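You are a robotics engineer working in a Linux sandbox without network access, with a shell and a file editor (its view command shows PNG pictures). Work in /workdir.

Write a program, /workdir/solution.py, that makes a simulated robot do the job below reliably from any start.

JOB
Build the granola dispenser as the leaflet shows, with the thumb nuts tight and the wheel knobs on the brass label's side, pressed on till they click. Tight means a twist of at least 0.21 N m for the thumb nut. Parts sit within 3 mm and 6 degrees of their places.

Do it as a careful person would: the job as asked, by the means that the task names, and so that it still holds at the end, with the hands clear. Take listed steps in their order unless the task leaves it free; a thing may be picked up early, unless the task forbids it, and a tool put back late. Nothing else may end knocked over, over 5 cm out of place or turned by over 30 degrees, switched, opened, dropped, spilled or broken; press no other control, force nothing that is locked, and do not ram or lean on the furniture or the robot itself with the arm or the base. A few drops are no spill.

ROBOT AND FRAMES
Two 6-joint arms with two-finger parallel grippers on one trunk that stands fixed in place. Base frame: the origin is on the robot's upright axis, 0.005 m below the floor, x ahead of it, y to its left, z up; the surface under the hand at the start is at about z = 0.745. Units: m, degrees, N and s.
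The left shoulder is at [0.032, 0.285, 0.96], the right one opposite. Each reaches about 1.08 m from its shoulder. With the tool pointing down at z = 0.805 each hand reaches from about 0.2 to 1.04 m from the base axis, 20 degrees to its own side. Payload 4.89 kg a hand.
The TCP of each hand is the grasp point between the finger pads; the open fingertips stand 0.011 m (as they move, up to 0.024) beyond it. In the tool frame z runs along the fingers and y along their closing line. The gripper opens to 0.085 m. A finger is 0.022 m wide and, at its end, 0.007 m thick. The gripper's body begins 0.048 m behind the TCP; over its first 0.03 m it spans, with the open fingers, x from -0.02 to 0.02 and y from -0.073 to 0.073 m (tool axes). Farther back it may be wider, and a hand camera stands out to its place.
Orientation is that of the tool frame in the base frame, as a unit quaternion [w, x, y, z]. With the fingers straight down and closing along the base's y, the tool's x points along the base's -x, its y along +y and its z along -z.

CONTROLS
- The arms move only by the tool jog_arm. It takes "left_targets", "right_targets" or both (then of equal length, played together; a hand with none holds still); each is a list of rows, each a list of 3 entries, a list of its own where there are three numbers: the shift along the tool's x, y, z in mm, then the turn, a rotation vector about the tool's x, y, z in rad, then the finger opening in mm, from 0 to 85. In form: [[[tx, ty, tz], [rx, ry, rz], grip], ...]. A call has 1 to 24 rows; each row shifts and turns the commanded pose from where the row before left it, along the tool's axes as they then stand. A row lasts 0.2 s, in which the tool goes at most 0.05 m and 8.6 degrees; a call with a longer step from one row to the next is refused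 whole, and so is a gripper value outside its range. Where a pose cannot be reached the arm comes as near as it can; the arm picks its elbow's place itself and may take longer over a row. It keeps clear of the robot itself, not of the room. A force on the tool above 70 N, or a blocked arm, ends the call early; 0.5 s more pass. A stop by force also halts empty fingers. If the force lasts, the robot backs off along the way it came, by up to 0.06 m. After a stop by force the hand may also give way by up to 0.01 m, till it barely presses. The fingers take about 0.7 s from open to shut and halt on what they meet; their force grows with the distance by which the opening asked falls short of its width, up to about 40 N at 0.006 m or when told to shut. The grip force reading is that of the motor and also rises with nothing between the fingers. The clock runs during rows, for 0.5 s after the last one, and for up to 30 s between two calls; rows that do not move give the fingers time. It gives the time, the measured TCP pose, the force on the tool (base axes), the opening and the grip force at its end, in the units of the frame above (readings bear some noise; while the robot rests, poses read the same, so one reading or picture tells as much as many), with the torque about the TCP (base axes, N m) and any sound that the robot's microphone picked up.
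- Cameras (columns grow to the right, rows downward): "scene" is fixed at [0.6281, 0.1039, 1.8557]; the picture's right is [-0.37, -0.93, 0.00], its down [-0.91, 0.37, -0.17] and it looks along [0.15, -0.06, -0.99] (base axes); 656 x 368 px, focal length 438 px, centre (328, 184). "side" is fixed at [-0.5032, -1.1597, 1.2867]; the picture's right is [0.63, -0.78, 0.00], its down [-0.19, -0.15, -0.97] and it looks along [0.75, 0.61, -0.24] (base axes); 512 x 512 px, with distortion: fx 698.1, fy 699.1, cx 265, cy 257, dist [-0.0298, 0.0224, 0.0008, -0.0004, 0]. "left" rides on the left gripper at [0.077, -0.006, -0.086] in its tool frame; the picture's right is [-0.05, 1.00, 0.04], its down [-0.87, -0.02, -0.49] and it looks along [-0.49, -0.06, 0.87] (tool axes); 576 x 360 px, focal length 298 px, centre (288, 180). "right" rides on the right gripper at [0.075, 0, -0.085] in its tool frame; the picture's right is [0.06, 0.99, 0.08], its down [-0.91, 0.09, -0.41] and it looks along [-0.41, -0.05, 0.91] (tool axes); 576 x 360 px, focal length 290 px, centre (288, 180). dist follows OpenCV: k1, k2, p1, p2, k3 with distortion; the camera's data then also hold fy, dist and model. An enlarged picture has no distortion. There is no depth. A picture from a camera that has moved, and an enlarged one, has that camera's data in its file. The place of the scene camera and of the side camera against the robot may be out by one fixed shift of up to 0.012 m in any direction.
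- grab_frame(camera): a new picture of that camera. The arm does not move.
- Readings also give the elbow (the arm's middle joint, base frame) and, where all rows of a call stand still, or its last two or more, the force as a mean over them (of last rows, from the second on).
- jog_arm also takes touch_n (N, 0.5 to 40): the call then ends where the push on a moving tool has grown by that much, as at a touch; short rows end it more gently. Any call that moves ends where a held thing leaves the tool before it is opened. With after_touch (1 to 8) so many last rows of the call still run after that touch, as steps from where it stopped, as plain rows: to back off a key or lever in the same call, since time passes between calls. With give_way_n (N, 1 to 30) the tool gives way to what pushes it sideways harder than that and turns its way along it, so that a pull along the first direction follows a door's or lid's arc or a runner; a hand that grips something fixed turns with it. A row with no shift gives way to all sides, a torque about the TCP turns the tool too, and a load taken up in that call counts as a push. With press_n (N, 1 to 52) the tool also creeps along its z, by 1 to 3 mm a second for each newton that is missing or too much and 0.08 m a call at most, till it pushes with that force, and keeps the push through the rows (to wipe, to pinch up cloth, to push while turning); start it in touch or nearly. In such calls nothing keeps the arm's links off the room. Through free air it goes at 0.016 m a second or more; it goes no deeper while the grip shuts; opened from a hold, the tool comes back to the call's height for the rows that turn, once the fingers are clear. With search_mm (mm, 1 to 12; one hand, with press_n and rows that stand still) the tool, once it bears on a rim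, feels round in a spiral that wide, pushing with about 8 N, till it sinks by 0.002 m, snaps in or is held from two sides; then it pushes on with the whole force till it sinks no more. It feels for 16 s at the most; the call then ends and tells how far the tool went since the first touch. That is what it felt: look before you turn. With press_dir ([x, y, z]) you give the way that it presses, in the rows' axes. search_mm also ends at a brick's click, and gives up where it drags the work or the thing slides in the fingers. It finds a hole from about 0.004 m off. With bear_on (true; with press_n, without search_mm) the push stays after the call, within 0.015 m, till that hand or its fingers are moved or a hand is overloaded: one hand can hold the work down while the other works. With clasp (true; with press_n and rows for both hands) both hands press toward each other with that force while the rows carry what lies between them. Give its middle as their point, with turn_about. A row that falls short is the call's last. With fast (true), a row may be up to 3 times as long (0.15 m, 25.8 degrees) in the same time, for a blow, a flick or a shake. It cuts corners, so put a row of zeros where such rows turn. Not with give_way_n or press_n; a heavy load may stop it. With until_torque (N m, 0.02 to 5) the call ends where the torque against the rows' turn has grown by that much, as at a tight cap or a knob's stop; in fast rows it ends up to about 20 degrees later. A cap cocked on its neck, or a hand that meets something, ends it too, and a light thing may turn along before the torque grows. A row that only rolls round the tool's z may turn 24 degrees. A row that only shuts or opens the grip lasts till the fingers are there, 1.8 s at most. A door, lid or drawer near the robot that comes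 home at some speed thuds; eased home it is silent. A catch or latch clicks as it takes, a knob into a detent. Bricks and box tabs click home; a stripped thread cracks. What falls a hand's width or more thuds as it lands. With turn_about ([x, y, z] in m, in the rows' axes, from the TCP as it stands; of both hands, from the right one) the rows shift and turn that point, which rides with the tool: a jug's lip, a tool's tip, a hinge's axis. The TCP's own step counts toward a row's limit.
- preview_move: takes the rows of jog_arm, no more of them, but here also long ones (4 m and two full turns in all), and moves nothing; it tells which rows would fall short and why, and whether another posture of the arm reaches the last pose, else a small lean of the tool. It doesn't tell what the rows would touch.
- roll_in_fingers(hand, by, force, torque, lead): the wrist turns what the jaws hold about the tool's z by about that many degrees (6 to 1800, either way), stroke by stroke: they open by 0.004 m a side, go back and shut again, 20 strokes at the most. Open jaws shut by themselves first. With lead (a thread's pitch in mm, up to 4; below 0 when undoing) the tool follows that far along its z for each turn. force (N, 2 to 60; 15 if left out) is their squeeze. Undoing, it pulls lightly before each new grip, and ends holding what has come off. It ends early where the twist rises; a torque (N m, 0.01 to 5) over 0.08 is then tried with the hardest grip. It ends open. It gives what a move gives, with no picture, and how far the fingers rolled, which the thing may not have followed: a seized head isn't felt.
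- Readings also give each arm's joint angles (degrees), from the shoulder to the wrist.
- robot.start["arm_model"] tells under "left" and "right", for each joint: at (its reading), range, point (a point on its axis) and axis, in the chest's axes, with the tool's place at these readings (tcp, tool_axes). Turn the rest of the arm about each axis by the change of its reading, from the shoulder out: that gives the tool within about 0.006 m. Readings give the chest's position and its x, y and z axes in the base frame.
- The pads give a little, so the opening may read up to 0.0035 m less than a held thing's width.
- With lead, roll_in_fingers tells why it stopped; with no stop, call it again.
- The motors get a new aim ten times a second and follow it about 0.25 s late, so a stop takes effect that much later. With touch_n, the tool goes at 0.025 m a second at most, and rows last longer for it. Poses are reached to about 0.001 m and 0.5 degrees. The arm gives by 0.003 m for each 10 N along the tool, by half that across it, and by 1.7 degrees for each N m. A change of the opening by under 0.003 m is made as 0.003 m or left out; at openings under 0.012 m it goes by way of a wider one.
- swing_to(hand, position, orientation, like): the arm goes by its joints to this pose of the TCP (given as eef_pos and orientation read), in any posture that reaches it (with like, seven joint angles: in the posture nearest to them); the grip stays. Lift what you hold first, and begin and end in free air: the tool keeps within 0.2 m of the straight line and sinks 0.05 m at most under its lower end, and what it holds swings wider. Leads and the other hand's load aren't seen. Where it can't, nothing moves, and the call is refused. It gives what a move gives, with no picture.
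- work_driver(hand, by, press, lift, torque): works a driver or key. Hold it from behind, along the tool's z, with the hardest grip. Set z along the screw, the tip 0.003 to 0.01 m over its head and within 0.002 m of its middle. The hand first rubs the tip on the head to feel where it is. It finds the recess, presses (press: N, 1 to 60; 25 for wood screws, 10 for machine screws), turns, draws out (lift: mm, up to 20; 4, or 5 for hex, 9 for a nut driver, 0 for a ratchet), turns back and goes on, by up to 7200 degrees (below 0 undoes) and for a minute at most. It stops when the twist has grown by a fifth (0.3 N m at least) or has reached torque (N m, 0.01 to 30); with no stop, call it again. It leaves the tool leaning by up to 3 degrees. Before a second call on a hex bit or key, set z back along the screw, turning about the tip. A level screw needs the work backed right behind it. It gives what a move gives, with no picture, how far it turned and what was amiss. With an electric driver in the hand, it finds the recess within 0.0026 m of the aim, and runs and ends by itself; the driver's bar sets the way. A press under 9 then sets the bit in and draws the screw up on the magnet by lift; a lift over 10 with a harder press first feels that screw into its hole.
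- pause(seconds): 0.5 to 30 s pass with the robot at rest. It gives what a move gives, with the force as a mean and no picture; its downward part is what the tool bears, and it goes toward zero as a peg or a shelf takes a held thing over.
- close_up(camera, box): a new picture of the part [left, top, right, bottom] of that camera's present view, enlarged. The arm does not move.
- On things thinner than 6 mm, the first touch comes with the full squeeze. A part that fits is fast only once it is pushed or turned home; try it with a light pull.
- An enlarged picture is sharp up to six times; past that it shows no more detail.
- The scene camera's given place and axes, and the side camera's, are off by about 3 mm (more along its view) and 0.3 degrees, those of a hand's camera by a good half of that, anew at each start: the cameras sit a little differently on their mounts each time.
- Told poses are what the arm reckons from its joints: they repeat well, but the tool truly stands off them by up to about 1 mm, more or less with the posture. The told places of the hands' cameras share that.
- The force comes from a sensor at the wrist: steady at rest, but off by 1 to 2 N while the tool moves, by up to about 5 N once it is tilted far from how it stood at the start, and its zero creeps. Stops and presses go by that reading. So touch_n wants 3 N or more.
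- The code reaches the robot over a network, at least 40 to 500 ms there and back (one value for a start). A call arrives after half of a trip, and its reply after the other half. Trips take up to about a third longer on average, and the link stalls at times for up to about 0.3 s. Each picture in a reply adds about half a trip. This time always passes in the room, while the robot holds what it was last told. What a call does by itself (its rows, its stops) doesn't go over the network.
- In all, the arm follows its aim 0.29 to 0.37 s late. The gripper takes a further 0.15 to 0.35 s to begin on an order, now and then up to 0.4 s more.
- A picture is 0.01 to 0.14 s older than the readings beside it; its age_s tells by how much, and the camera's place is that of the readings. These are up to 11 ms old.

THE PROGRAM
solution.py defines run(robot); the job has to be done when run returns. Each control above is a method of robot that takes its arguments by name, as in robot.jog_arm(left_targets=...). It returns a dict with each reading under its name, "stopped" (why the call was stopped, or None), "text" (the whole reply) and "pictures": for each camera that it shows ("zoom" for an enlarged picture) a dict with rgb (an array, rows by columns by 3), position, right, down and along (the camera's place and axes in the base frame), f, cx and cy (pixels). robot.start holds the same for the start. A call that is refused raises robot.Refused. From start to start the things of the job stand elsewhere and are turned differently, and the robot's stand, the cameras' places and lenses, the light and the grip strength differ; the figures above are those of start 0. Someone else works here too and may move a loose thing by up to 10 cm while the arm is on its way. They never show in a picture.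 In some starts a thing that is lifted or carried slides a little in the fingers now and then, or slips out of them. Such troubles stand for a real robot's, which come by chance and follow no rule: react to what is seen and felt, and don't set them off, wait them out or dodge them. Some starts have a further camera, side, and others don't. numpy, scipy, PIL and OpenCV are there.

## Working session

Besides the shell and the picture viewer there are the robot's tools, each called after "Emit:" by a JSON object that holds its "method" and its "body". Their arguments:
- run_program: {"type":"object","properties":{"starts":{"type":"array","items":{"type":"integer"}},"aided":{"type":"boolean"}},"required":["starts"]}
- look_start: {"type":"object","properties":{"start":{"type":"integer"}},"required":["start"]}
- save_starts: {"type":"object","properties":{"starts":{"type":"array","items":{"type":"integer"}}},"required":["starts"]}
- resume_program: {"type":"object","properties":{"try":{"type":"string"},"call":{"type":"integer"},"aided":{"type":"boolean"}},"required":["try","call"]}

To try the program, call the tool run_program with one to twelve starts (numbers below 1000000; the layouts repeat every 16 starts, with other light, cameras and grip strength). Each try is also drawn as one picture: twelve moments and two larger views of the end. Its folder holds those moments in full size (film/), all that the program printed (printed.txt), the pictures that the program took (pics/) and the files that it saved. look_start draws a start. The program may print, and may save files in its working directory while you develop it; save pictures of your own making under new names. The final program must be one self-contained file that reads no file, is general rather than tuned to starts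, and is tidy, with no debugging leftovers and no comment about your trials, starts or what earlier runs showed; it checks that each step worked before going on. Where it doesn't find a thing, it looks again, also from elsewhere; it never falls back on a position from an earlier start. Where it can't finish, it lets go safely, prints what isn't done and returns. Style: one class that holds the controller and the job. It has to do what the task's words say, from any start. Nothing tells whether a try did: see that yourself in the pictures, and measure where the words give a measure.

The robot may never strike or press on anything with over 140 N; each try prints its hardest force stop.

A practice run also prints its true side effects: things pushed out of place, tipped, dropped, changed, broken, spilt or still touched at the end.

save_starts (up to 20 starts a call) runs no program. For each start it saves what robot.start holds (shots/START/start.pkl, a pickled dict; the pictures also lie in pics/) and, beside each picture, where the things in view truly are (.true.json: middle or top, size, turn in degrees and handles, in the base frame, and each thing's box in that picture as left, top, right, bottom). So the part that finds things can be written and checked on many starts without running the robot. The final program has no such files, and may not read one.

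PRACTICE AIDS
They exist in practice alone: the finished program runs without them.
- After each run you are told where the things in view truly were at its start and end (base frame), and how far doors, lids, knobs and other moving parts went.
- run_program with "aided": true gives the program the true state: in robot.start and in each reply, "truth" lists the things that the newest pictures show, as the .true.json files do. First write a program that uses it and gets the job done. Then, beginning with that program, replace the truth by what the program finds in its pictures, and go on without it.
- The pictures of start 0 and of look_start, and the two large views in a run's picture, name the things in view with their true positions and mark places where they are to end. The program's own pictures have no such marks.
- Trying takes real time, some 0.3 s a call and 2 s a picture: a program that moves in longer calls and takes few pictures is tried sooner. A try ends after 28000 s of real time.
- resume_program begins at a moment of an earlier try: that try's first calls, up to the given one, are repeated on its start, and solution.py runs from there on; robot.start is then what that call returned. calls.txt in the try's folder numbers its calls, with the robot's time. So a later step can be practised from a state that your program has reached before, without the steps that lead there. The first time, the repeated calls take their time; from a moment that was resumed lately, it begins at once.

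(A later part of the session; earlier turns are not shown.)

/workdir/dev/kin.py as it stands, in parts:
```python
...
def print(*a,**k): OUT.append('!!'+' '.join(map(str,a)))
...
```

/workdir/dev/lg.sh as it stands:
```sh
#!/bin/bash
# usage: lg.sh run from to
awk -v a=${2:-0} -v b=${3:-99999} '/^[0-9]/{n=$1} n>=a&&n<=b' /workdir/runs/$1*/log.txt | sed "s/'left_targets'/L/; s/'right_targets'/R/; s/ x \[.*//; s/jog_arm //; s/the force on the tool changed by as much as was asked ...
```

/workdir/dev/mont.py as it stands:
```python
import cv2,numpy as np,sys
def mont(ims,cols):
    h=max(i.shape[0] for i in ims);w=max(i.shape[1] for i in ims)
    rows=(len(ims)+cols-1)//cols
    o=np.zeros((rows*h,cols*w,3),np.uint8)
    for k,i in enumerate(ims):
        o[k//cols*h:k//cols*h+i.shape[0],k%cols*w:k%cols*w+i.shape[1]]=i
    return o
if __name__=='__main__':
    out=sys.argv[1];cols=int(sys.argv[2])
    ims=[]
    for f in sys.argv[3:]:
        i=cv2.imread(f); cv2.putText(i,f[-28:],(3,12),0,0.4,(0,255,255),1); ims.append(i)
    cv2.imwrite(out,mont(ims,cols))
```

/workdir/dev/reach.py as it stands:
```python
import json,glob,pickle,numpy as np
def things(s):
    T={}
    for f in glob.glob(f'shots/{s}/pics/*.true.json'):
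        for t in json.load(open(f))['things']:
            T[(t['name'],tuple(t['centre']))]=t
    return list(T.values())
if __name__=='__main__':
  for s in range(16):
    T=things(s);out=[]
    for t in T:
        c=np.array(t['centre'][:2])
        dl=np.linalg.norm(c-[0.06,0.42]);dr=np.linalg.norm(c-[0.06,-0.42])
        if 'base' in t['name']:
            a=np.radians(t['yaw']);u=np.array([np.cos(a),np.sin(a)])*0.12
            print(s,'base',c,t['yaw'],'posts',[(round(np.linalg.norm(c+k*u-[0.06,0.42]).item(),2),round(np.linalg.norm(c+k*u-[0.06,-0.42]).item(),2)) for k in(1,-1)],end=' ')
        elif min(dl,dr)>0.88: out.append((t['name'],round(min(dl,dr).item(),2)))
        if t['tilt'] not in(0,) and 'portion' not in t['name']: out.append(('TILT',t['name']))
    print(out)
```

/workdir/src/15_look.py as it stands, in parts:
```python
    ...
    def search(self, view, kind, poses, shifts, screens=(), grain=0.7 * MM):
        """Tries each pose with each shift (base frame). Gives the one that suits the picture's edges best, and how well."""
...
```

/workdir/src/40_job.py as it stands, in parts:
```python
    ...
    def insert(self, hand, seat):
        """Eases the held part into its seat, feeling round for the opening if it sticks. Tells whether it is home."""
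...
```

View /workdir/runs/022_start2/film.png

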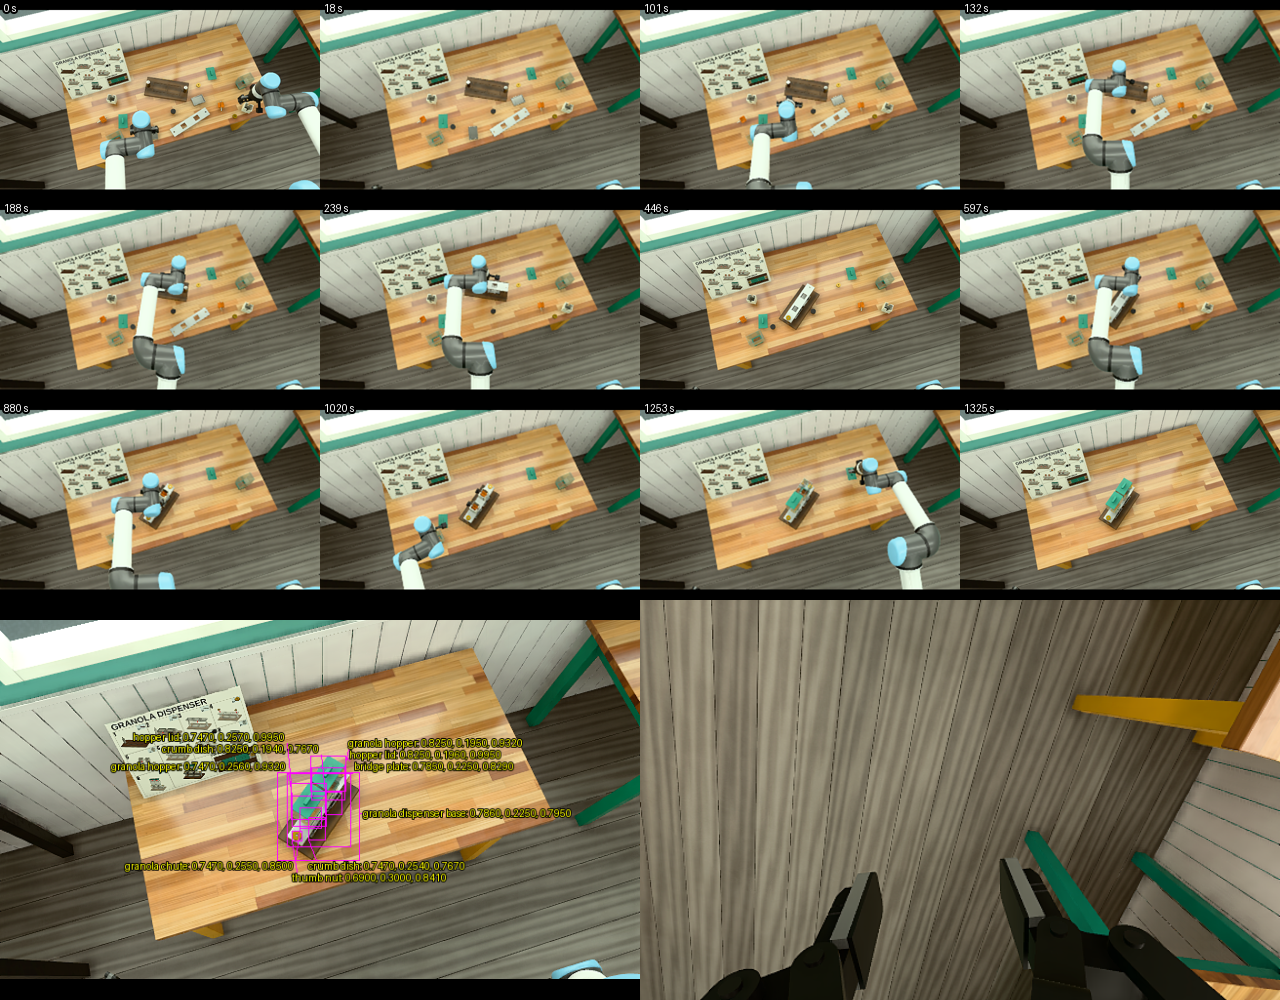

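```bash
cd /workdir && sed -i 's#/workdir/runs/$1\*/log.txt#/workdir/runs/$1/log.txt#' dev/lg.sh && W=170 dev/lg.sh 022_start8 0 135 | grep -v "close_up scene\|travel miss" | head -150
```

```text
1 close_up left, box: [34, 71, 496, 360]}  1.25 times; it has an f, cx and cy of its own
   # fit pads [1] share 0.96 [693.8 371.7 1060.3 | -179.98 0.09 -179.98]
   # lens [-0.4 0.3 -0.9 | -0.00 0.00 0.00]
2 {L: 22} 5.6 l [0.27, 0.7403, 1.0801] F[0.6, 0.4, 0.4] M[-0.02, 0.09, 0.01] w0.0853 g0.1 
3 close_up right, box: [46, 58, 528, 360]}  1.19 times; it has an f, cx and cy of its own
   # fit pads [3] share 0.94 [672.8 -324.8 1080.1 | 180.00 0.00 -180.00]
   # lens [1.1 0.5 -0.1 | -0.00 -0.00 -0.00]
4 {R: 22} 11.0 r [0.2705, -0.7402, 1.0796] F[0.5, 0.0, 0.2] M[-0.01, 0.07, -0.01] w0.0853 g0.1 
5 grab_frame scene}  taken
   # spot bridge 0.66
   # spot base 0.6
   # spot lid 0.59
   # spot lid 0.6
   # spot knob 0.68
   # spot knob 0.64
   # spot wheel 0.51
   # spot wheel 0.51
   # spot nut 0.65
   # spot nut 0.65
   # spot hopper 0.53
   # spot hopper 0.56
   # spot chute 0.51
   # spot chute 0.5
   # spot dish 0.54
   # spot dish 0.57
18 {R: 24} 45.4 r [0.691, -0.2153, 1.0452] F[-0.1, -0.1, 0.0] M[0.0, -0.02, -0.02] w0.0853 g0.0 
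19 {R: 5} 47.1 r [0.6826, -0.1321, 1.0313] F[0.3, -0.2, -0.2] M[0.02, 0.04, -0.03] w0.0853 g0.0 
20 close_up right, box: [114, 6, 450, 216]}  1.71 times; it has an f, cx and cy of its own
21 {R: 8} 49.7 r [0.739, -0.1095, 0.8659] F[-0.4, 0.1, 0.1] M[-0.01, -0.05, 0.01] w0.0853 g0.1 
22 close_up right, box: [62, 0, 523, 288]}  1.25 times; it has an f, cx and cy of its own
23 {R: 13} 53.3 r [0.5959, -0.1735, 0.9046] F[0.3, -1.0, 1.1] M[0.08, 0.1, 0.06] w0.0853 g0.0 
24 close_up right, box: [76, 0, 413, 210]}  1.71 times; it has an f, cx and cy of its own
   # fit bridge [20] share 0.93 [650.2 -154.5 745.2 | 0.00 -0.00 71.24]
   # fit bridge [20] share 0.93 [650.2 -154.5 745.3 | 0.00 -0.01 71.24]
   # scene error [4.3 2.4 -7.8 | 0.00 0.00 -0.00] 0.9357266390207404 0.7454072053038067
25 {R: 24} 61.1 r [0.2703, -0.7404, 1.0804] F[0.2, -0.1, 0.8] M[0.01, 0.03, 0.0] w0.0853 g0.1 
26 {R: 1} 62.1 r [0.2704, -0.7404, 1.0803] F[0.2, -0.1, 0.5] M[0.01, 0.03, -0.01] w0.0853 g0.2 
27 grab_frame scene}  taken
   # spot base 0.59
   # spot lid 0.57
   # spot lid 0.57
   # spot knob 0.68
   # spot knob 0.66
   # spot wheel 0.49
   # spot wheel 0.49
   # spot nut 0.65
   # spot nut 0.65
   # spot hopper 0.57
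   # spot hopper 0.6
   # spot chute 0.52
   # spot chute 0.48
   # spot dish 0.53
   # spot dish 0.52
   # STEP survey () True 62.1 cpu 45
   # checkpoint 39 survey ()
40 {L: 24} 85.6 l [0.7343, 0.3491, 0.9972] F[0.0, 0.2, 0.3] M[-0.02, 0.02, -0.01] w0.0853 g0.0 
41 {L: 12} 88.8 l [0.697, -0.0092, 0.927] F[0.1, 0.8, 0.2] M[-0.03, 0.04, -0.06] w0.0853 g0.0 
42 close_up left, box: [123, 80, 436, 276]}  1.84 times; it has an f, cx and cy of its own
   # fit base [42] share 0.58 [836.0 53.5 745.5 | 0.00 -0.00 108.56]
   # look base moved [0.1 -1.2 0.1 | 0.00 -0.00 0.54]
43 close_up left, box: [219, 82, 353, 166]}  4.29 times; it has an f, cx and cy of its own
   # label 2.111124 1.0
   # STEP read_label () True 88.8 cpu 46
   # checkpoint 43 read_label ()
   # plan cost 2.64 right tilt -20 w 0.054 dish direct True
44 {L: 24} 96.0 l [0.4723, 0.7059, 1.0636] F[0.1, 0.1, 0.0] M[0.02, 0.05, 0.03] w0.0853 g0.2 
45 {L: 12} 99.1 l [0.2706, 0.7412, 1.0775] F[0.0, -0.2, 0.4] M[0.08, 0.0, 0.03] w0.0853 g0.0 
46 {R: 20} 104.5 r [0.6119, -0.4019, 0.8483] F[0.3, -0.5, 1.0] M[0.03, 0.08, 0.02] w0.0683 g0.0 
47 close_up right, box: [184, 102, 391, 231]}  2.78 times; it has an f, cx and cy of its own
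   # fit dish [47] share 0.95 [633.7 -378.5 745.1 | 0.00 0.00 48.52]
   # look dish moved [0.5 -1.0 -0.3 | 0.00 0.00 0.51]
48 {R: 3} 106.1 r [0.6201, -0.3934, 0.8152] F[0.2, -0.3, 1.1] M[-0.01, 0.05, 0.03] w0.0683 g0.0 
49 {R: 11, touch_n: 5} 109.1 r [0.6305, -0.3818, 0.7726] F[0.2, 0.3, 1.0] M[-0.08, 0.06, 0.01] w0.0683 g0.1 
50 close_up right, box: [152, 148, 410, 309]}  2.23 times; it has an f, cx and cy of its own
   # fit dish [50] share 0.96 [633.5 -378.7 744.6 | 0.00 0.00 48.12]
   # look dish moved [-0.2 -0.0 -0.6 | 0.00 -0.00 -0.40]
51 {R: 2} 111.5 r [0.6304, -0.3818, 0.7728] F[-0.2, 0.0, 1.4] M[-0.05, 0.06, 0.01] w0.0544 g45.3 
   # width 0.0544 0.054272145063202944
52 {R: 23} 117.5 r [0.7766, -0.0215, 0.8124] F[0.6, 0.4, 0.0] M[-0.09, 0.08, 0.03] w0.0544 g45.5 
53 grab_frame right}  taken
   # fit base [53] share 0.56 [833.0 54.5 745.8 | -0.01 0.01 -70.91]
   # look base moved [-1.9 -2.6 0.3 | -0.00 0.00 0.53]
54 close_up right, box: [134, 134, 423, 314]}  1.99 times; it has an f, cx and cy of its own
   # fit dish [54] share 0.88 [774.5 -16.5 784.4 | 0.03 0.16 108.77]
   # fit dish [54] share 0.87 [774.5 -16.5 784.3 | 0.13 0.30 108.77]
   # in hand change [-0.6 0.1 0.8 | -0.07 0.06 -0.14]
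55 {R: 6} 120.5 r [0.8502, 0.0041, 0.8144] F[0.0, 0.4, -0.4] M[-0.08, -0.01, 0.01] w0.0544 g45.4 
56 {R: 4} 122.1 r [0.8504, 0.0043, 0.7939] F[0.2, 0.7, 0.7] M[-0.15, 0.01, 0.03] w0.0544 g45.5 
   # at mouth [0.0 -0.1 7.1 | 0.05 0.14 -179.83]
57 {R: 5, touch_n: 6} 123.6 r [0.8502, 0.004, 0.7901] F[-0.4, -0.3, -0.2] M[-0.12, 0.11, -0.02] w0.0544 g45.3 stopped in row 4: TOUCH (line)
   # after descent [0.3 -0.3 3.3 | -0.09 0.18 -179.95]
58 {R: 6, press_n: 7, press_dir: [0.34, -0.0, 0.94]} 125.6 r [0.8504, 0.0037, 0.788] F[-0.1, -0.9, 5.5] M[0.08, 0.29, -0.08] w0.0544 g46.4 
   # after press [0.5 -0.2 1.2 | 0.06 -0.02 -180.00]
59 {R: 2} 127.5 r [0.8504, 0.0036, 0.788] F[0.4, 0.7, 0.3] M[-0.12, 0.05, 0.02] w0.068 g0.1 
60 {R: 8} 129.9 r [0.8588, -0.022, 0.8591] F[0.0, 0.8, 0.1] M[-0.11, -0.01, 0.0] w0.068 g0.0 
61 close_up right, box: [190, 113, 381, 233]}  3.00 times; it has an f, cx and cy of its own
   # fit dish [61] share 0.84 [848.1 9.1 759.1 | 0.06 -0.02 109.06]
   # look dish moved [0.4 0.3 -1.0 | 0.00 -0.00 -0.04]
   # result [0.1 -0.6 0.2 | 0.06 -0.02 179.96]
   # STEP add (dish, 1) True 129.9 cpu 48
   # checkpoint 61 add (dish, 1)
   # plan cost 2.07 right tilt 30 w 0.054 dish direct True
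62 {R: 18} 134.9 r [0.6626, -0.3452, 0.8424] F[-0.5, 0.1, -0.4] M[-0.02, -0.03, 0.01] w0.068 g0.0 
63 close_up right, box: [167, 114, 410, 266]}  2.37 times; it has an f, cx and cy of its own
   # fit dish [63] share 0.01 [629.7 -366.5 745.4 | -0.00 0.00 52.08]
   # look dish moved [6.7 9.9 0.0 | -0.00 0.00 4.07]
   # Trying again: the dish isnt where it was.
64 {R: 24} 140.8 r [0.2702, -0.7391, 1.0799] F[0.3, -0.7, 0.1] M[0.1, 0.04, -0.01] w0.068 g0.0 
65 {R: 1} 141.7 r [0.2703, -0.7392, 1.0799] F[0.3, -0.6, 0.2] M[0.07, 0.04, 0.0] w0.068 g0.0 
66 grab_frame scene}  taken
   # spot dish 0.41
   # plan cost 1.84 left tilt 0 w 0.054 dish direct True
79 {L: 24} 151.3 l [0.6909, 0.3366, 0.8512] F[0.0, -0.1, 0.5] M[0.04, -0.01, 0.05] w0.0683 g0.0 
80 close_up left, box: [146, 111, 392, 264]}  2.34 times; it has an f, cx and cy of its own
   # fit dish [80] share 0.86 [690.7 338.8 744.8 | 0.00 0.00 79.68]
   # look dish moved [0.0 1.4 -0.6 | -0.00 0.00 -3.08]
81 {L: 3} 152.9 l [0.6896, 0.3388, 0.8149] F[0.2, 0.7, 0.5] M[-0.06, 0.04, 0.03] w0.0683 g0.0 
82 {L: 11, touch_n: 5} 155.9 l [0.6908, 0.3387, 0.77] F[0.4, -0.4, 0.3] M[0.08, 0.06, 0.04] w0.0683 g0.0 
83 close_up left, box: [111, 154, 436, 357]}  1.77 times; it has an f, cx and cy of its own
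   # fit dish [83] share 0.90 [690.7 339.3 744.8 | 0.00 -0.00 79.80]
   # look dish moved [0.5 0.1 -0.1 | 0.00 -0.00 0.12]
84 {L: 2} 158.3 l [0.6908, 0.3387, 0.77] F[0.1, -0.4, 0.0] M[0.09, 0.02, 0.02] w0.0544 g45.6 
   # width 0.0544 0.054272145063202944
85 {L: 24} 164.6 l [0.7416, 0.0881, 0.911] F[-0.1, 0.6, -0.1] M[-0.06, -0.01, 0.03] w0.0544 g45.7 
86 {L: 6} 166.5 l [0.7405, 0.0734, 0.8519] F[-0.1, 0.4, 0.0] M[-0.03, -0.01, 0.05] w0.0544 g45.6 
87 grab_frame left}  taken
   # fit base [87] share 0.60 [832.6 51.7 746.0 | -0.01 0.00 -72.91]
   # look base moved [2.5 -1.3 0.2 | 0.00 -0.00 -2.01]
88 close_up left, box: [99, 146, 442, 360]}  1.68 times; it has an f, cx and cy of its own
   # fit dish [88] share 0.87 [740.4 72.9 827.2 | -0.30 0.21 -71.31]
   # fit dish [88] share 0.87 [740.3 72.9 827.4 | -0.37 0.51 -71.24]
   # in hand change [-0.3 -0.0 -0.2 | 0.14 0.26 0.15]
89 {L: 7} 169.7 l [0.8185, 0.0977, 0.8119] F[0.0, 0.2, -0.4] M[0.01, 0.0, 0.01] w0.0544 g45.9 
90 {L: 4} 171.2 l [0.8184, 0.0974, 0.7907] F[0.5, 0.1, 0.0] M[0.01, 0.08, 0.05] w0.0544 g45.5 
   # at mouth [0.2 -0.1 7.0 | -0.02 -0.09 0.01]
91 {L: 5, touch_n: 6} 172.7 l [0.8185, 0.0976, 0.7887] F[0.3, 0.3, 0.3] M[-0.03, 0.05, 0.04] w0.0544 g45.9 stopped in row 4: TOUCH (line)
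   # after descent [0.1 -0.0 5.0 | -0.14 -0.31 0.01]
92 {L: 6, press_n: 7, press_dir: [0.01, -0.0, 1.0]} 174.7 l [0.8187, 0.0976, 0.7884] F[-1.4, 1.5, 7.5] M[-0.24, 0.21, -0.03] w0.0544 g45.8 
   # after press [0.3 0.0 4.7 | -0.41 -0.52 -0.25]
93 {L: 3, press_n: 8, press_dir: [0.01, -0.0, 1.0], search_mm: 3} 183.1 l [0.8193, 0.0972, 0.7858] F[0.5, 1.5, 0.8] M[-0.07, 0.08, 0.07] w0.0544 g45.7 the left tool went 
   # after search [0.0 1.0 2.1 | 0.77 1.35 0.27]
94 {L: 5} 184.9 l [0.8197, 0.0971, 0.8118] F[0.0, 0.5, -0.9] M[-0.05, 0.0, 0.02] w0.0544 g45.0 
95 {L: 7} 187.7 l [0.7423, 0.0739, 0.8515] F[0.3, 0.1, -0.5] M[0.03, 0.05, 0.01] w0.0544 g45.2 
96 grab_frame left}  taken
   # fit base [96] share 0.54 [833.9 52.7 746.5 | -0.00 0.01 -71.65]
   # look base moved [-0.6 1.5 0.4 | 0.00 0.01 1.26]
97 close_up left, box: [100, 146, 441, 360]}  1.68 times; it has an f, cx and cy of its own
   # fit dish [97] share 0.86 [742.4 73.6 827.0 | -0.16 -0.17 -72.46]
   # fit dish [97] share 0.86 [742.4 73.6 827.0 | -0.16 -0.17 -72.45]
   # in hand change [0.0 -0.0 -0.2 | 0.10 -0.28 -0.26]
```

```bash
cd /workdir && python3 dev/mont.py v/a.png 2 runs/022_start8/f_0042*base.jpg runs/022_start8/f_0053*base.jpg runs/022_start8/f_0087*base.jpg runs/022_start8/f_0096*base.jpg; for r in runs/022_*; do echo $r $(grep "scene error" $r/log.txt | sed 's/.*]//') $(grep "fit base" $r/log.txt | awk '{print $6}' | head -12) "|" $(grep "fit bridge" $r/log.txt | awk '{print $6}' | head -14); done; for s in 0 1 2 3 4 5 6 7 8 9 12 15; do python3 -c "
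import sys; sys.path.insert(0,'dev')
from reach import things
t=things($s); print($s,[ (x['size'],x['foot_top_z']) for x in t if 'base' in x['name'] or 'bridge' in x['name']])"; done
```

```text
runs/022_start0 0.9424171801084104 0.7449067091443407 0.49 0.56 0.68 0.56 0.65 | 0.75 0.75 0.70 0.69 0.88 0.88 0.23 0.43 0.38 0.42 0.31 0.42 0.24 0.37
runs/022_start1 0.9801956617342135 0.7395524514876362 0.50 0.53 0.67 0.69 0.79 | 0.84 0.85 0.84 0.94 0.97 0.97 0.78 0.68 0.84 0.91 0.84 0.81 0.80 0.70
runs/022_start12 0.9376465976635724 0.7294688558302713 0.63 0.61 0.69 0.60 0.79 0.70 0.70 0.69 0.66 0.70 0.72 0.76 | 0.89 0.89
runs/022_start15 1.0000498855090756 0.738324225724436 0.58 0.52 0.50 0.74 | 0.94 0.93 0.87 0.95 0.89 0.90 0.92 0.98 0.93 0.91
runs/022_start2 0.9658104418958348 0.7434832243675945 0.50 0.54 0.71 0.70 0.86 | 0.83 0.83 0.88 0.88 0.89 0.89 0.89 0.93 0.92 0.79 0.96 0.82 0.86
runs/022_start3 0.9942961725635664 0.7330796211106702 0.58 0.60 0.41 0.41 0.67 0.66 | 0.88 0.88 0.87 0.83 0.95 0.95 0.45 0.39 0.45 0.41 0.36 0.44 0.38 0.37
runs/022_start4 0.9627685315850502 0.7360401927389897 0.49 0.40 0.71 0.85 0.68 | 0.87 0.86 0.90 0.87 0.97 0.97 0.80 0.72 0.86 0.67 0.65
runs/022_start5 0.9789180610474056 0.7335231382354042 0.54 0.56 0.56 0.77 0.79 | 0.90 0.90 0.89 0.87 0.92 0.92 0.77 0.78 0.61 0.83 0.75 0.76 0.92
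runs/022_start6 0.9594865598715007 0.7494155045116095 0.61 0.66 0.67 0.39 0.38 0.38 0.37 0.37 0.37 | 0.90 0.91
runs/022_start7 0.9611064826194222 0.7464641807581444 0.66 0.59 0.59 0.63 | 0.93 0.93 0.91 0.93 0.94 0.93 0.45 0.39 0.44
runs/022_start8 0.9357266390207404 0.7454072053038067 0.58 0.56 0.60 0.54 0.88 0.83 | 0.93 0.93 0.95 0.91 0.98 0.98 0.94 0.95 0.93 0.77 0.96 0.86 0.87
runs/022_start9 0.9889779974349145 0.7301471262360595 0.44 0.67 0.55 0.54 0.67 | 0.41 0.88 0.89 0.90 0.96 0.96 0.43
0 [([0.276, 0.133, 0.101], [0.745, 0.846]), ([0.267, 0.055, 0.009], [0.745, 0.754])]
1 [([0.288, 0.138, 0.105], [0.741, 0.846]), ([0.278, 0.057, 0.01], [0.741, 0.751])]
2 [([0.284, 0.137, 0.103], [0.743, 0.847]), ([0.275, 0.056, 0.01], [0.743, 0.753])]
3 [([0.292, 0.14, 0.106], [0.733, 0.839]), ([0.282, 0.058, 0.01], [0.733, 0.743])]
4 [([0.284, 0.136, 0.103], [0.736, 0.839]), ([0.274, 0.056, 0.01], [0.736, 0.746])]
5 [([0.289, 0.139, 0.105], [0.733, 0.838]), ([0.279, 0.057, 0.01], [0.733, 0.743])]
6 [([0.282, 0.136, 0.103], [0.75, 0.853]), ([0.273, 0.056, 0.01], [0.75, 0.759])]
7 [([0.281, 0.135, 0.102], [0.748, 0.85]), ([0.272, 0.056, 0.01], [0.748, 0.757])]
8 [([0.275, 0.132, 0.1], [0.745, 0.846]), ([0.266, 0.054, 0.009], [0.745, 0.755])]
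9 [([0.29, 0.139, 0.106], [0.73, 0.836]), ([0.28, 0.057, 0.01], [0.73, 0.74])]
12 [([0.275, 0.132, 0.1], [0.73, 0.83]), ([0.266, 0.054, 0.009], [0.73, 0.739])]
15 [([0.294, 0.141, 0.107], [0.739, 0.846]), ([0.284, 0.058, 0.01], [0.739, 0.749])]
```

View /workdir/v/a.png

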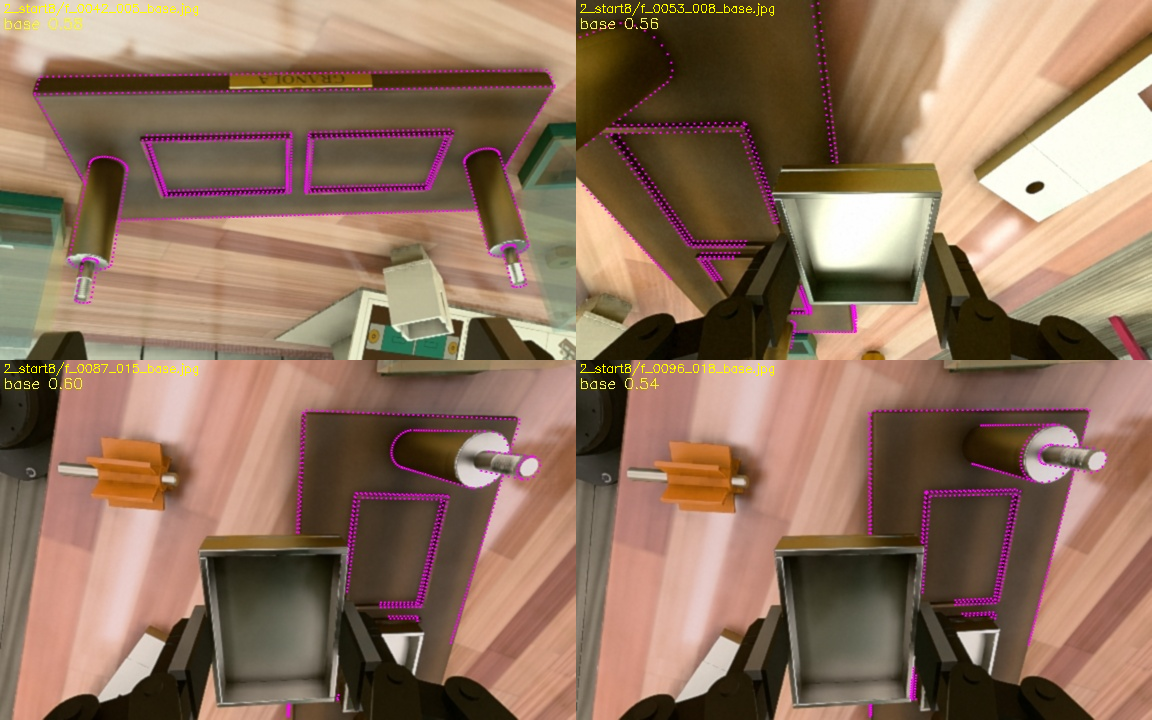

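```bash
cd /workdir && cat > dev/ins.py <<'EOF'
import sys,re,glob
run,kinds=sys.argv[1],sys.argv[2:]
for f in sorted(glob.glob(f'/workdir/runs/{run}*/log.txt'),key=lambda f:int(re.search(r'start(\d+)',f)[1])):
    kind=None; out=[]; lastF=''
    for l in open(f):
        m=re.search(r'plan cost (\S+) (\w+) tilt (\S+) w \S+ (\w+) direct (\w+)',l)
        if m:
            kind=m[4]
            if kind in kinds: out.append(f'\n  {kind} {m[2][0]}{m[3]}{"" if m[5]=="True" else "S"}')
        if kind not in kinds: continue
        m=re.search(r'# (at mouth|after \w+|result|thread \S+ \S+) \[(\S+) (\S+) (\S+) \| (\S+) (\S+) (\S+)\]',l)
        if m and m[1]!='at mouth': out.append(f'{m[1].replace("after ","")[:1]}{m[4]}' if m[1]!='result' else f'R({m[2]},{m[3]},{m[4]},{(float(m[7])+90)%180-90:.1f})')
        elif m: out.append('/')
        m=re.search(r'# (rolled|squeeze) (.*)',l)
        if m: out.append(m[1][:2]+':'+' '.join('%.1f'%(float(x)*1000) if '.' in x else x for x in m[2].split()))
        if 'Trying' in l: out.append('!'+l.split(':')[1].strip()[4:24])
    if out: print(re.search(r'start\d+',f)[0],' '.join(out)[:900])
EOF
python3 dev/ins.py 022 dish bridge
```

```text
start0 
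  dish r-10 / d4.8 p4.8 s1.4 !dish isn't where it  
  dish r10 !dish isn't where it  
  dish r0 / d4.5 p1.2 R(-0.5,-0.8,1.0,0.0) 
  bridge r0 / d23.0 p11.2 s1.6 !bridge isn't where i !bridge isn't where i !bridge isn't where i !bridge isn't where i !bridge isn't where i !bridge isn't where i !bridge isn't where i !bridge isn't where i
start1 
  dish r-20 !fingers missed the d 
  dish r-20 / d3.4 p3.4 s0.7 R(1.4,-1.6,-0.1,0.4) 
  dish r0 !dish isn't where it  
  dish l-10S 
  dish r0 / d0.4 R(-0.6,0.0,0.3,-0.2) 
  bridge r-10 / d10.1 p10.1 s0.0 R(0.1,1.5,0.4,-0.1)
start2 
  dish l0 / d4.8 p4.7 s0.7 R(-0.5,-1.6,0.3,-0.1) 
  dish l0 / d4.0 p3.6 s0.2 R(0.7,1.4,0.3,-0.0) 
  bridge l0 / d0.7 R(0.0,0.1,1.0,0.0)
start3 
  dish r-10 / d4.0 p3.8 s0.2 R(2.4,-0.2,-0.1,-0.3) 
  dish r-20 !dish isn't where it  
  dish r-20 !base isn't where it  
  dish r-20 !fingers missed the d 
  dish r-20 !base isn't where it  
  dish r-20 / d-0.9 R(0.4,0.2,-1.5,-0.0) 
  bridge r-10 / d9.0 p9.0 s-0.9 !bridge isn't where i !bridge isn't where i !bridge isn't where i !bridge isn't where i !bridge isn't where i !bridge isn't where i !bridge isn't where i !bridge isn't where i
start4 
  dish r0 !base isn't where it  
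  dish r0 !fingers missed the d 
  dish r0 / d0.3 R(0.2,0.1,0.3,0.1) 
  dish r0 !dish isn't where it  
  dish r0 / d0.2 R(-0.2,-0.2,0.5,-0.2) 
  bridge r0 / d22.0 p9.9 s0.5 R(-1.1,1.5,0.8,-0.0)
start5 
  dish l-10 / d4.3 p4.2 s0.7 R(-1.6,-0.3,0.6,1.3) 
  dish l10 !dish isn't where it  
  dish r-20S 
  dish l10 / d-0.2 R(-0.1,1.0,-0.3,0.0) 
  bridge l0 / d5.6 p0.5 R(0.8,0.6,0.7,-0.1)
start6 
  dish r38 / d-0.5 R(-0.2,-0.2,-0.7,0.2) 
  dish r-20 !dish isn't where it  
  dish l-20 !base isn't where it  
  dish l-20 !base isn't where it  
  dish l-20 !base isn't where it  
  dish l-20 !base isn't where it  
  dish l-20 !base isn't where it  
  dish l-20 !base isn't where it 
start7 
  dish r-20 / d4.6 p1.3 R(1.4,-0.8,0.6,-0.2) 
  dish l-20 !dish isn't where it  
  dish l10 / d-0.5 R(-0.2,0.8,-0.8,0.0) 
  bridge l0 / d17.9 p15.6 s-0.7 !bridge isn't where i
start8 
  dish r-20 / d3.3 p1.2 R(0.1,-0.6,0.2,-0.0) 
  dish r30 !dish isn't where it  
  dish l0 / d5.0 p4.7 s2.1 / d1.3 R(-0.1,0.1,0.9,0.2) 
  bridge l0 / d0.8 R(-0.1,-0.3,0.9,0.0)
start9 
  dish l-20 / d3.6 p1.2 R(-0.8,0.3,0.6,0.1) 
  dish l-20 !dish isn't where it  
  dish r-10S 
  dish l-20 / d3.8 p3.4 s1.1 !dish isn't where it  
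  bridge l-10 / d23.5 p23.4 s0.6 !bridge isn't where i !idge is nowhere to b !idge is nowhere to b !idge is nowhere to b !idge is nowhere to b !idge is nowhere to b !idge is nowhere to b
start12 
  dish r0 / d5.4 p5.3 s1.8 / d2.0 p2.0 s2.3 / d4.0 p2.1 s2.1 !dish doesn't go in. 
  dish r0 / d2.5 p2.4 s2.4 / d2.3 p2.3 s2.3 / d6.3 p6.1 s3.5 !dish doesn't go in. 
  dish r0 / d2.2 p2.2 s2.0 / d4.6 p2.3 s2.3 / d2.4 p2.3 s2.4 !dish doesn't go in. 
  dish r0 / d4.4 p2.3 s2.4 / d2.3 p2.1 s2.2 / d2.9 p2.8 s3.0 !dish doesn't go in. 
  dish r0 / d2.6 p2.6 s2.9 / d6.0 p5.8 s4.0 / d5.5 p5.3 s2.3 !dish doesn't go in. 
  dish r0 !dish slipped out of  
  dish r0 / d1.2 R(-0.3,-0.5,0.9,-0.6) 
  dish r0 !dish isn't where it  
  dish r0 / d5.1 p4.7 s2.2 / d1.9 p1.8 s1.9 / d2.6 p2.5 s2.6 !dish doesn't go in. 
  dish r0 / d5.8 p6.0 s2.9 / d6.4 p3.2 s3.2 / d4.7 p3.3 s3.1 !dish doesn't go in. 
  dish r0 / d4.9 p4.0 s4.0 / d6.8 p6.5 s4.5 / d5.5 p4.8 s5.2 !dish doesn't go in. 
  dish r0 / d6.7 p6.5 s5.1 / d6.4 p6.1 s3.7 / d6.6 p6.4 s3.9 !dish doesn't go in. 
  dish r0 / d7.3 p6.9 s4.6 / d6.7 p6.7 s5.6 / 
start15 
  dish r0 / d2.9 p0.5 R(0.1,-0.1,0.4,-0.0) 
  dish r10 !dish isn't where it  
  dish l-20 / d1.6 p1.5 s1.1 R(-2.9,-1.1,0.6,-1.3) 
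  bridge l-20 / d23.7 p11.5 s1.6 R(-1.7,0.1,1.7,-0.4)
```

```bash
cd /workdir && python3 dev/ins.py 022 nut chute wheel knob hopper lid
```

```text
start1 
  nut l0 t8.8 ro:5.9 ro:4.4 ro:3.4 !nut slipped out of t 
  nut l0 !nut isn't where it w 
  nut r0S 
  nut l0 t17.1 t17.0 t16.8 t16.9 t16.7 t16.7 t16.7 t17.0 t17.1 t17.0 t16.7 t17.0 t16.9 t16.7 t17.1 t16.9 t17.1 t16.8 t16.7 t16.7 t16.8 !nut doesn't go in. 
  nut l0 t16.5 t16.7 t16.7 t16.5 t16.4 t16.5 t16.5 t16.4 t16.4 t16.4 t16.3 t16.5 t16.2 t16.3 t16.4 t16.3 t16.4 t16.1 t16.4 t16.3 t16.5 !nut doesn't go in. 
  nut l0 t16.0 t15.9 t15.9 t16.1 t15.9 t16.1 t16.0 t16.2 t16.1 t16.2 t16.0 t16.0 t16.1 t16.1 t16.2 t16.2 t16.3 t16.0 t16.1 t16.3 t16.2 !nut doesn't go in. 
  nut l0 t16.3 t16.1 t16.4 t16.5 t16.3 t16.3 t16.0 t16.2 t16.3 t16.4 t16.2 t16.4 t16.3 t16.5 t16.3 t16.3 t16.2 t16.1 t16.1 t16.2 t16.1 !nut doesn't go in.
start2 
  nut l0 t6.6 ro:3.5 ro:1.6 R(-0.5,-0.6,0.9,8.1) 
  nut l0 !nut isn't where it w 
  nut r-10S 
  nut l0 t5.8 ro:3.0 ro:2.1 R(-0.4,-0.1,1.3,-29.1) 
  chute l0 / d0.0 R(0.2,0.6,-0.3,0.2) 
  chute l-30 / d0.0 R(0.4,0.2,-0.0,0.1) 
  wheel l0 / d0.5 R(-0.2,-0.4,0.3,0.2) 
  wheel l0 !wheel isn't where it 
  wheel l10 / d0.5 R(-0.9,-0.8,0.7,0.4) 
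  knob l-45 t-0.5 R(0.0,0.1,2.5,74.9) sq:72.8 72.4 1 
  knob l-45 !knob isn't where it  
  knob l-45 t-2.2 !knob isn't where it  sq:72.8 72.4 1 
  hopper l0 / h7.7 d0.6 R(-0.3,-0.4,0.6,-0.0) 
  hopper l0 !hopper isn't where i 
  hopper r0S 
  hopper l0 / h7.6 d0.5 R(-0.5,-0.0,0.6,0.0) 
  lid l20 !lid slipped out of t 
  lid l20 / h2.0 d-0.2 R(0.3,-0.2,0.0,0.1) 
  lid r-20S 
  lid r-30 / h2.7 d-0.3 R(1.1,-0.6,-0.3,0.0)
start4 
  nut l0S 
  nut r0 t7.3 ro:4.9 ro:2.7 ro:1.7 R(0.8,-0.9,0.7,-57.2) 
  nut l0S !nut isn't where it w 
  nut r0 t7.3 ro:4.7 ro:1.9 ro:1.1 R(0.9,-0.6,0.3,-77.3) 
  chute r0 / d18.8 p18.8 s-0.5 R(-0.2,1.2,-0.8,-0.1) 
  chute l-20S 
  chute r0 / d-0.2 R(-0.1,0.3,-0.7,0.0) 
  wheel r-20 / d0.5 R(-0.6,-0.1,0.5,-0.0) 
  wheel r0 / d-0.1 R(0.5,0.0,-0.1,-0.1) 
  knob r60 t2.2 R(-1.1,-0.1,5.7,-90.0) sq:72.8 72.2 1 
  knob r60 !knob isn't where it  
  knob r60 t0.6 R(-0.0,0.2,5.5,-90.0) sq:72.8 72.2 1 !hopper isn't where i 
  hopper r-20 / h7.5 d0.8 R(-0.3,-1.2,0.8,0.0) 
  hopper r0 !hopper isn't where i 
  hopper r-10 / h7.4 d0.9 R(-0.5,-0.4,0.9,0.0) 
  lid r-20 / h2.3 d-0.1 R(-0.2,0.6,-0.4,0.0) 
  lid r-20 !lid isn't where it w 
  lid r-30 / h2.4 d0.4 R(-0.1,0.6,0.4,0.3)
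start5 
  nut r0 t6.9 ro:4.0 ro:1.4 ro:0.5 R(1.0,1.0,0.0,68.1) 
  nut l0 !nut isn't where it w 
  nut l0 t6.7 ro:3.2 ro:1.1 ro:0.4 R(0.6,-0.2,-0.1,-88.2) 
  chute l-10 / d-0.7 R(0.6,0.4,-1.0,0.3) 
  chute r-30 / d19.1 p19.0 s-0.1 R(1.3,1.1,-0.5,0.1) 
  wheel r0 / d0.2 R(0.1,0.7,0.3,0.4) 
  wheel r0 !wheel isn't where it 
  wheel l0 / d0.1 R(0.3,-0.5,0.0,0.0) 
  knob r60 t1.4 R(0.1,0.4,3.5,89.7) sq:74.5 73.4 1 
  knob r60 !knob isn't where it  
  knob r60 !fingers missed the k 
  knob r60 t-0.1 R(0.1,-0.9,1.3,89.9) sq:74.2 73.4 1 
  hopper r45S 
  hopper l-20 / h7.7 d0.3 R(-0.7,-0.0,0.6,-0.1) 
  hopper l-20S !hopper isn't where i 
  hopper l0 / h7.6 d1.0 R(0.3,-0.9,1.3,0.3) 
  lid r-20 / h2.6 d1.1 R(-0.0,1.0,-0.0,-0.1) 
  lid r-20 !lid isn't where it w 
  lid l-20 / h2.7 d0.1 R(0.2,1.3,-0.2,0.1)
start7 
  nut l0 !bridge isn't where i 
  nut l0 !bridge isn't where i !idge is nowhere to b !idge is nowhere to b !idge is nowhere to b !idge is nowhere to b !idge is nowhere to b
start8 
  nut l0S 
  nut r0 t10.8 t5.3 ro:3.0 ro:0.7 R(-0.1,0.4,0.1,75.4) 
  nut l0 !nut isn't where it w 
  nut l0 t5.1 ro:3.0 ro:0.5 R(0.5,-0.3,0.1,80.2) 
  chute l-10 / d-0.3 R(0.2,0.2,-0.2,0.1) 
  chute r-20 / d18.6 p18.5 s-0.4 R(0.1,1.5,-0.7,-0.2) 
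  wheel l0 / d-0.1 R(3.2,-0.6,-0.1,-4.2) 
  wheel l0 !wheel isn't where it 
  wheel l0 / d0.1 R(0.1,-0.5,0.2,-0.0) 
  knob r60 t0.0 R(-0.7,-0.3,4.3,-89.9) sq:70.4 70.2 1 
  knob r60 !knob isn't where it  
  knob r60 t0.4 R(-0.9,-1.1,2.2,-89.9) sq:70.4 70.2 0 sq:75.5 75.8 1 
  hopper r-45 !fingers missed the h 
  hopper r-45 !fingers missed the h 
  hopper r-45 / h6.9 d0.8 R(-0.7,-0.8,0.6,0.1) 
  hopper r-20S !hopper isn't where i 
  hopper l-10 / h7.6 d1.0 R(-0.3,-0.6,1.2,0.1) 
  lid l-20 / h1.9 d-0.3 R(0.1,1.0,-0.9,-0.0) 
  lid l-20 !lid isn't where it w 
  lid r-20 / h2.2 d0.4 R(-0.4,2.0,-1.1,-0.0)
start15 
  nut r0S 
  nut l0 t8.5 ro:5.1 ro:2.4 ro:1.9 R(0.5,-0.6,1.2,82.5) 
  nut r0 !nut isn't where it w 
  nut r0 t8.2 ro:5.7 ro:3.2 ro:2.5 R(0.5,-0.6,1.8,-81.1) 
  chute l-10 / d0.0 R(0.3,0.4,-0.2,0.2) !rm can bring a chute !rm can bring a chute !rm can bring a chute !rm can bring a chute !rm can bring a chute !rm can bring a chute !rm can bring a chute
```

```bash
cd /workdir && cat > dev/dz.py <<'EOF'
import sys,re,glob
for f in sorted(glob.glob(f'/workdir/runs/{sys.argv[1]}*/log.txt')):
    kind=None; out=[]; z=None
    for l in open(f):
        m=re.search(r'scene error .*\] (\S+) (\S+)',l)
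        if m: s=float(m[1])
        m=re.search(r'plan cost (\S+) (\w+) tilt (\S+) w \S+ (\w+) direct (\w+)',l)
        if m: kind=m[4]; tag=m[2][0]+m[3]
        m=re.search(r' [lr] \[\S+ \S+ (\S+)\] F\[\S+ \S+ (\S+)\]',l)
        if m: z=float(m[1])*1000; F=m[2]
        if kind!='dish': continue
        if '# width' in l: z0=z; out.append('| '+tag)
        m=re.search(r'# after (\w+)',l)
        if m: out.append('%s%.1f(%s)'%(m[1][0],z-z0-14*s,F))
    print(re.search(r'start\d+',f)[0],' '.join(out)[:420])
EOF
python3 dev/dz.py 022; grep -h "search_mm" runs/022_start{8,12,15,0}/log.txt | sed 's/.*g4[0-9.]*//; s/ x \[.*//' | head -12
```

```text
start0 | r-10 d5.3(0.9) p5.3(6.9) s2.0(-0.2) | r0 d5.2(0.2) p1.9(5.2)
start1 | r-20 d5.0(2.5) p5.0(6.6) s2.4(1.1) | l-10 | r0 d2.0(1.2)
start12 | r0 d5.3(0.3) p5.2(6.1) s1.7(1.4) d1.6(0.8) p1.6(6.1) s1.9(7.0) d3.6(-0.8) p1.7(4.5) s1.7(-0.5) | r0 d2.5(1.4) p2.4(5.7) s2.4(1.1) d2.2(0.3) p2.2(6.2) s2.2(1.0) d5.9(-0.2) p5.7(6.7) s3.1(-0.1) | r0 d2.0(0.9) p2.0(4.5) s1.8(6.2) d4.1(-0.2) p1.8(6.2) s1.8(0.5) d1.8(0.7) p1.7(6.1) s1.8(1.3) | r0 d4.3(0.4) p2.2(4.7) s2.3(7.9) d2.1(0.9) p1.9(6.2) s2.0(6.3) d1.9(0.0) p1.8(5.7) s2.0(1.0) | r0 d2.1(1.6) p2.1(6.4) s2.4(9.3) 
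start15 | r0 d4.2(-0.2) p1.8(6.0) | l-20 d1.7(0.6) p1.6(6.4) s1.3(0.1)
start2 | l0 d5.6(1.4) p5.5(6.3) s1.5(0.9) | l0 d5.7(1.2) p5.3(5.6) s1.9(0.6)
start3 | r-10 d5.7(0.8) p5.5(6.1) s1.9(0.9) | r-20 | r-20 | r-20 d2.2(0.1)
start4 | r0 | r0 d1.9(1.6) | r0 d1.9(1.6)
start5 | l-10 d5.4(1.7) p5.3(4.2) s1.9(2.5) | r-20 | l10 d1.9(0.9)
start6 | r38 d1.5(1.0) | l-20 | l-20 | l-20 | l-20 | l-20 | l-20
start7 | r-20 d5.3(0.7) p2.0(4.0) | l10 d1.8(1.7)
start8 | r-20 d4.2(-0.2) p2.1(5.5) | l0 d5.6(0.3) p5.3(7.5) s2.7(0.8) d2.1(1.7)
start9 | l-20 d4.3(-1.9) p1.9(7.1) | r-10 | l-20 d5.5(-0.1) p5.1(6.1) s2.5(0.3)
 the left tool went since the first touch: [0.0006, -0.0004, -0.0026] | stopped in row 3 (left hand): it sank and bears again, or is held from two sides; the commanded pose is now the measured one
 the right tool went since the first touch: [0.0013, -0.0004, -0.0187] | stopped in row 3 (right hand): it sank and bears again, or is held from two sides; the commanded pose is now the measured one
 the right tool went since the first touch: [0.0008, 0.0012, -0.0036] | stopped in row 3 (right hand): it sank and bears again, or is held from two sides; the commanded pose is now the measured one
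 the right tool went since the first touch: [-0.0067, 0.001, 0.0002]
 the right tool went since the first touch: [-0.0015, -0.0002, 0.0] | stopped in row 3 (right hand): it sank and bears again, or is held from two sides; the commanded pose is now the measured one
 the right tool went since the first touch: [0.0002, -0.0002, 0.0] | stopped in row 3 (right hand): it sank and bears again, or is held from two sides; the commanded pose is now the measured one
 the right tool went since the first touch: [0.0011, 0.0014, 0.0] | stopped in row 3 (right hand): it sank and bears again, or is held from two sides; the commanded pose is now the measured one
 the right tool went since the first touch: [-0.0014, 0.0007, -0.0026] | stopped in row 3 (right hand): it sank and bears again, or is held from two sides; the commanded pose is now the measured one
 the right tool went since the first touch: [-0.0024, -0.0014, -0.0001]
 the right tool went since the first touch: [-0.0013, -0.0002, 0.0002] | stopped in row 3 (right hand): it sank and bears again, or is held from two sides; the commanded pose is now the measured one
 the right tool went since the first touch: [0.0014, 0.0011, 0.0] | stopped in row 3 (right hand): it sank and bears again, or is held from two sides; the commanded pose is now the measured one
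 the right tool went since the first touch: [-0.0009, 0.001, 0.0003]
```

```bash
cd /workdir && python3 dev/mont.py v/a.png 2 $(ls runs/022_start0/f_*bridge.jpg | sed -n '7p;8p') $(ls runs/022_start3/f_*bridge.jpg | sed -n '7p;8p') $(ls runs/022_start7/f_*bridge.jpg | sed -n '7p;8p')
```

```text
(no output)
```

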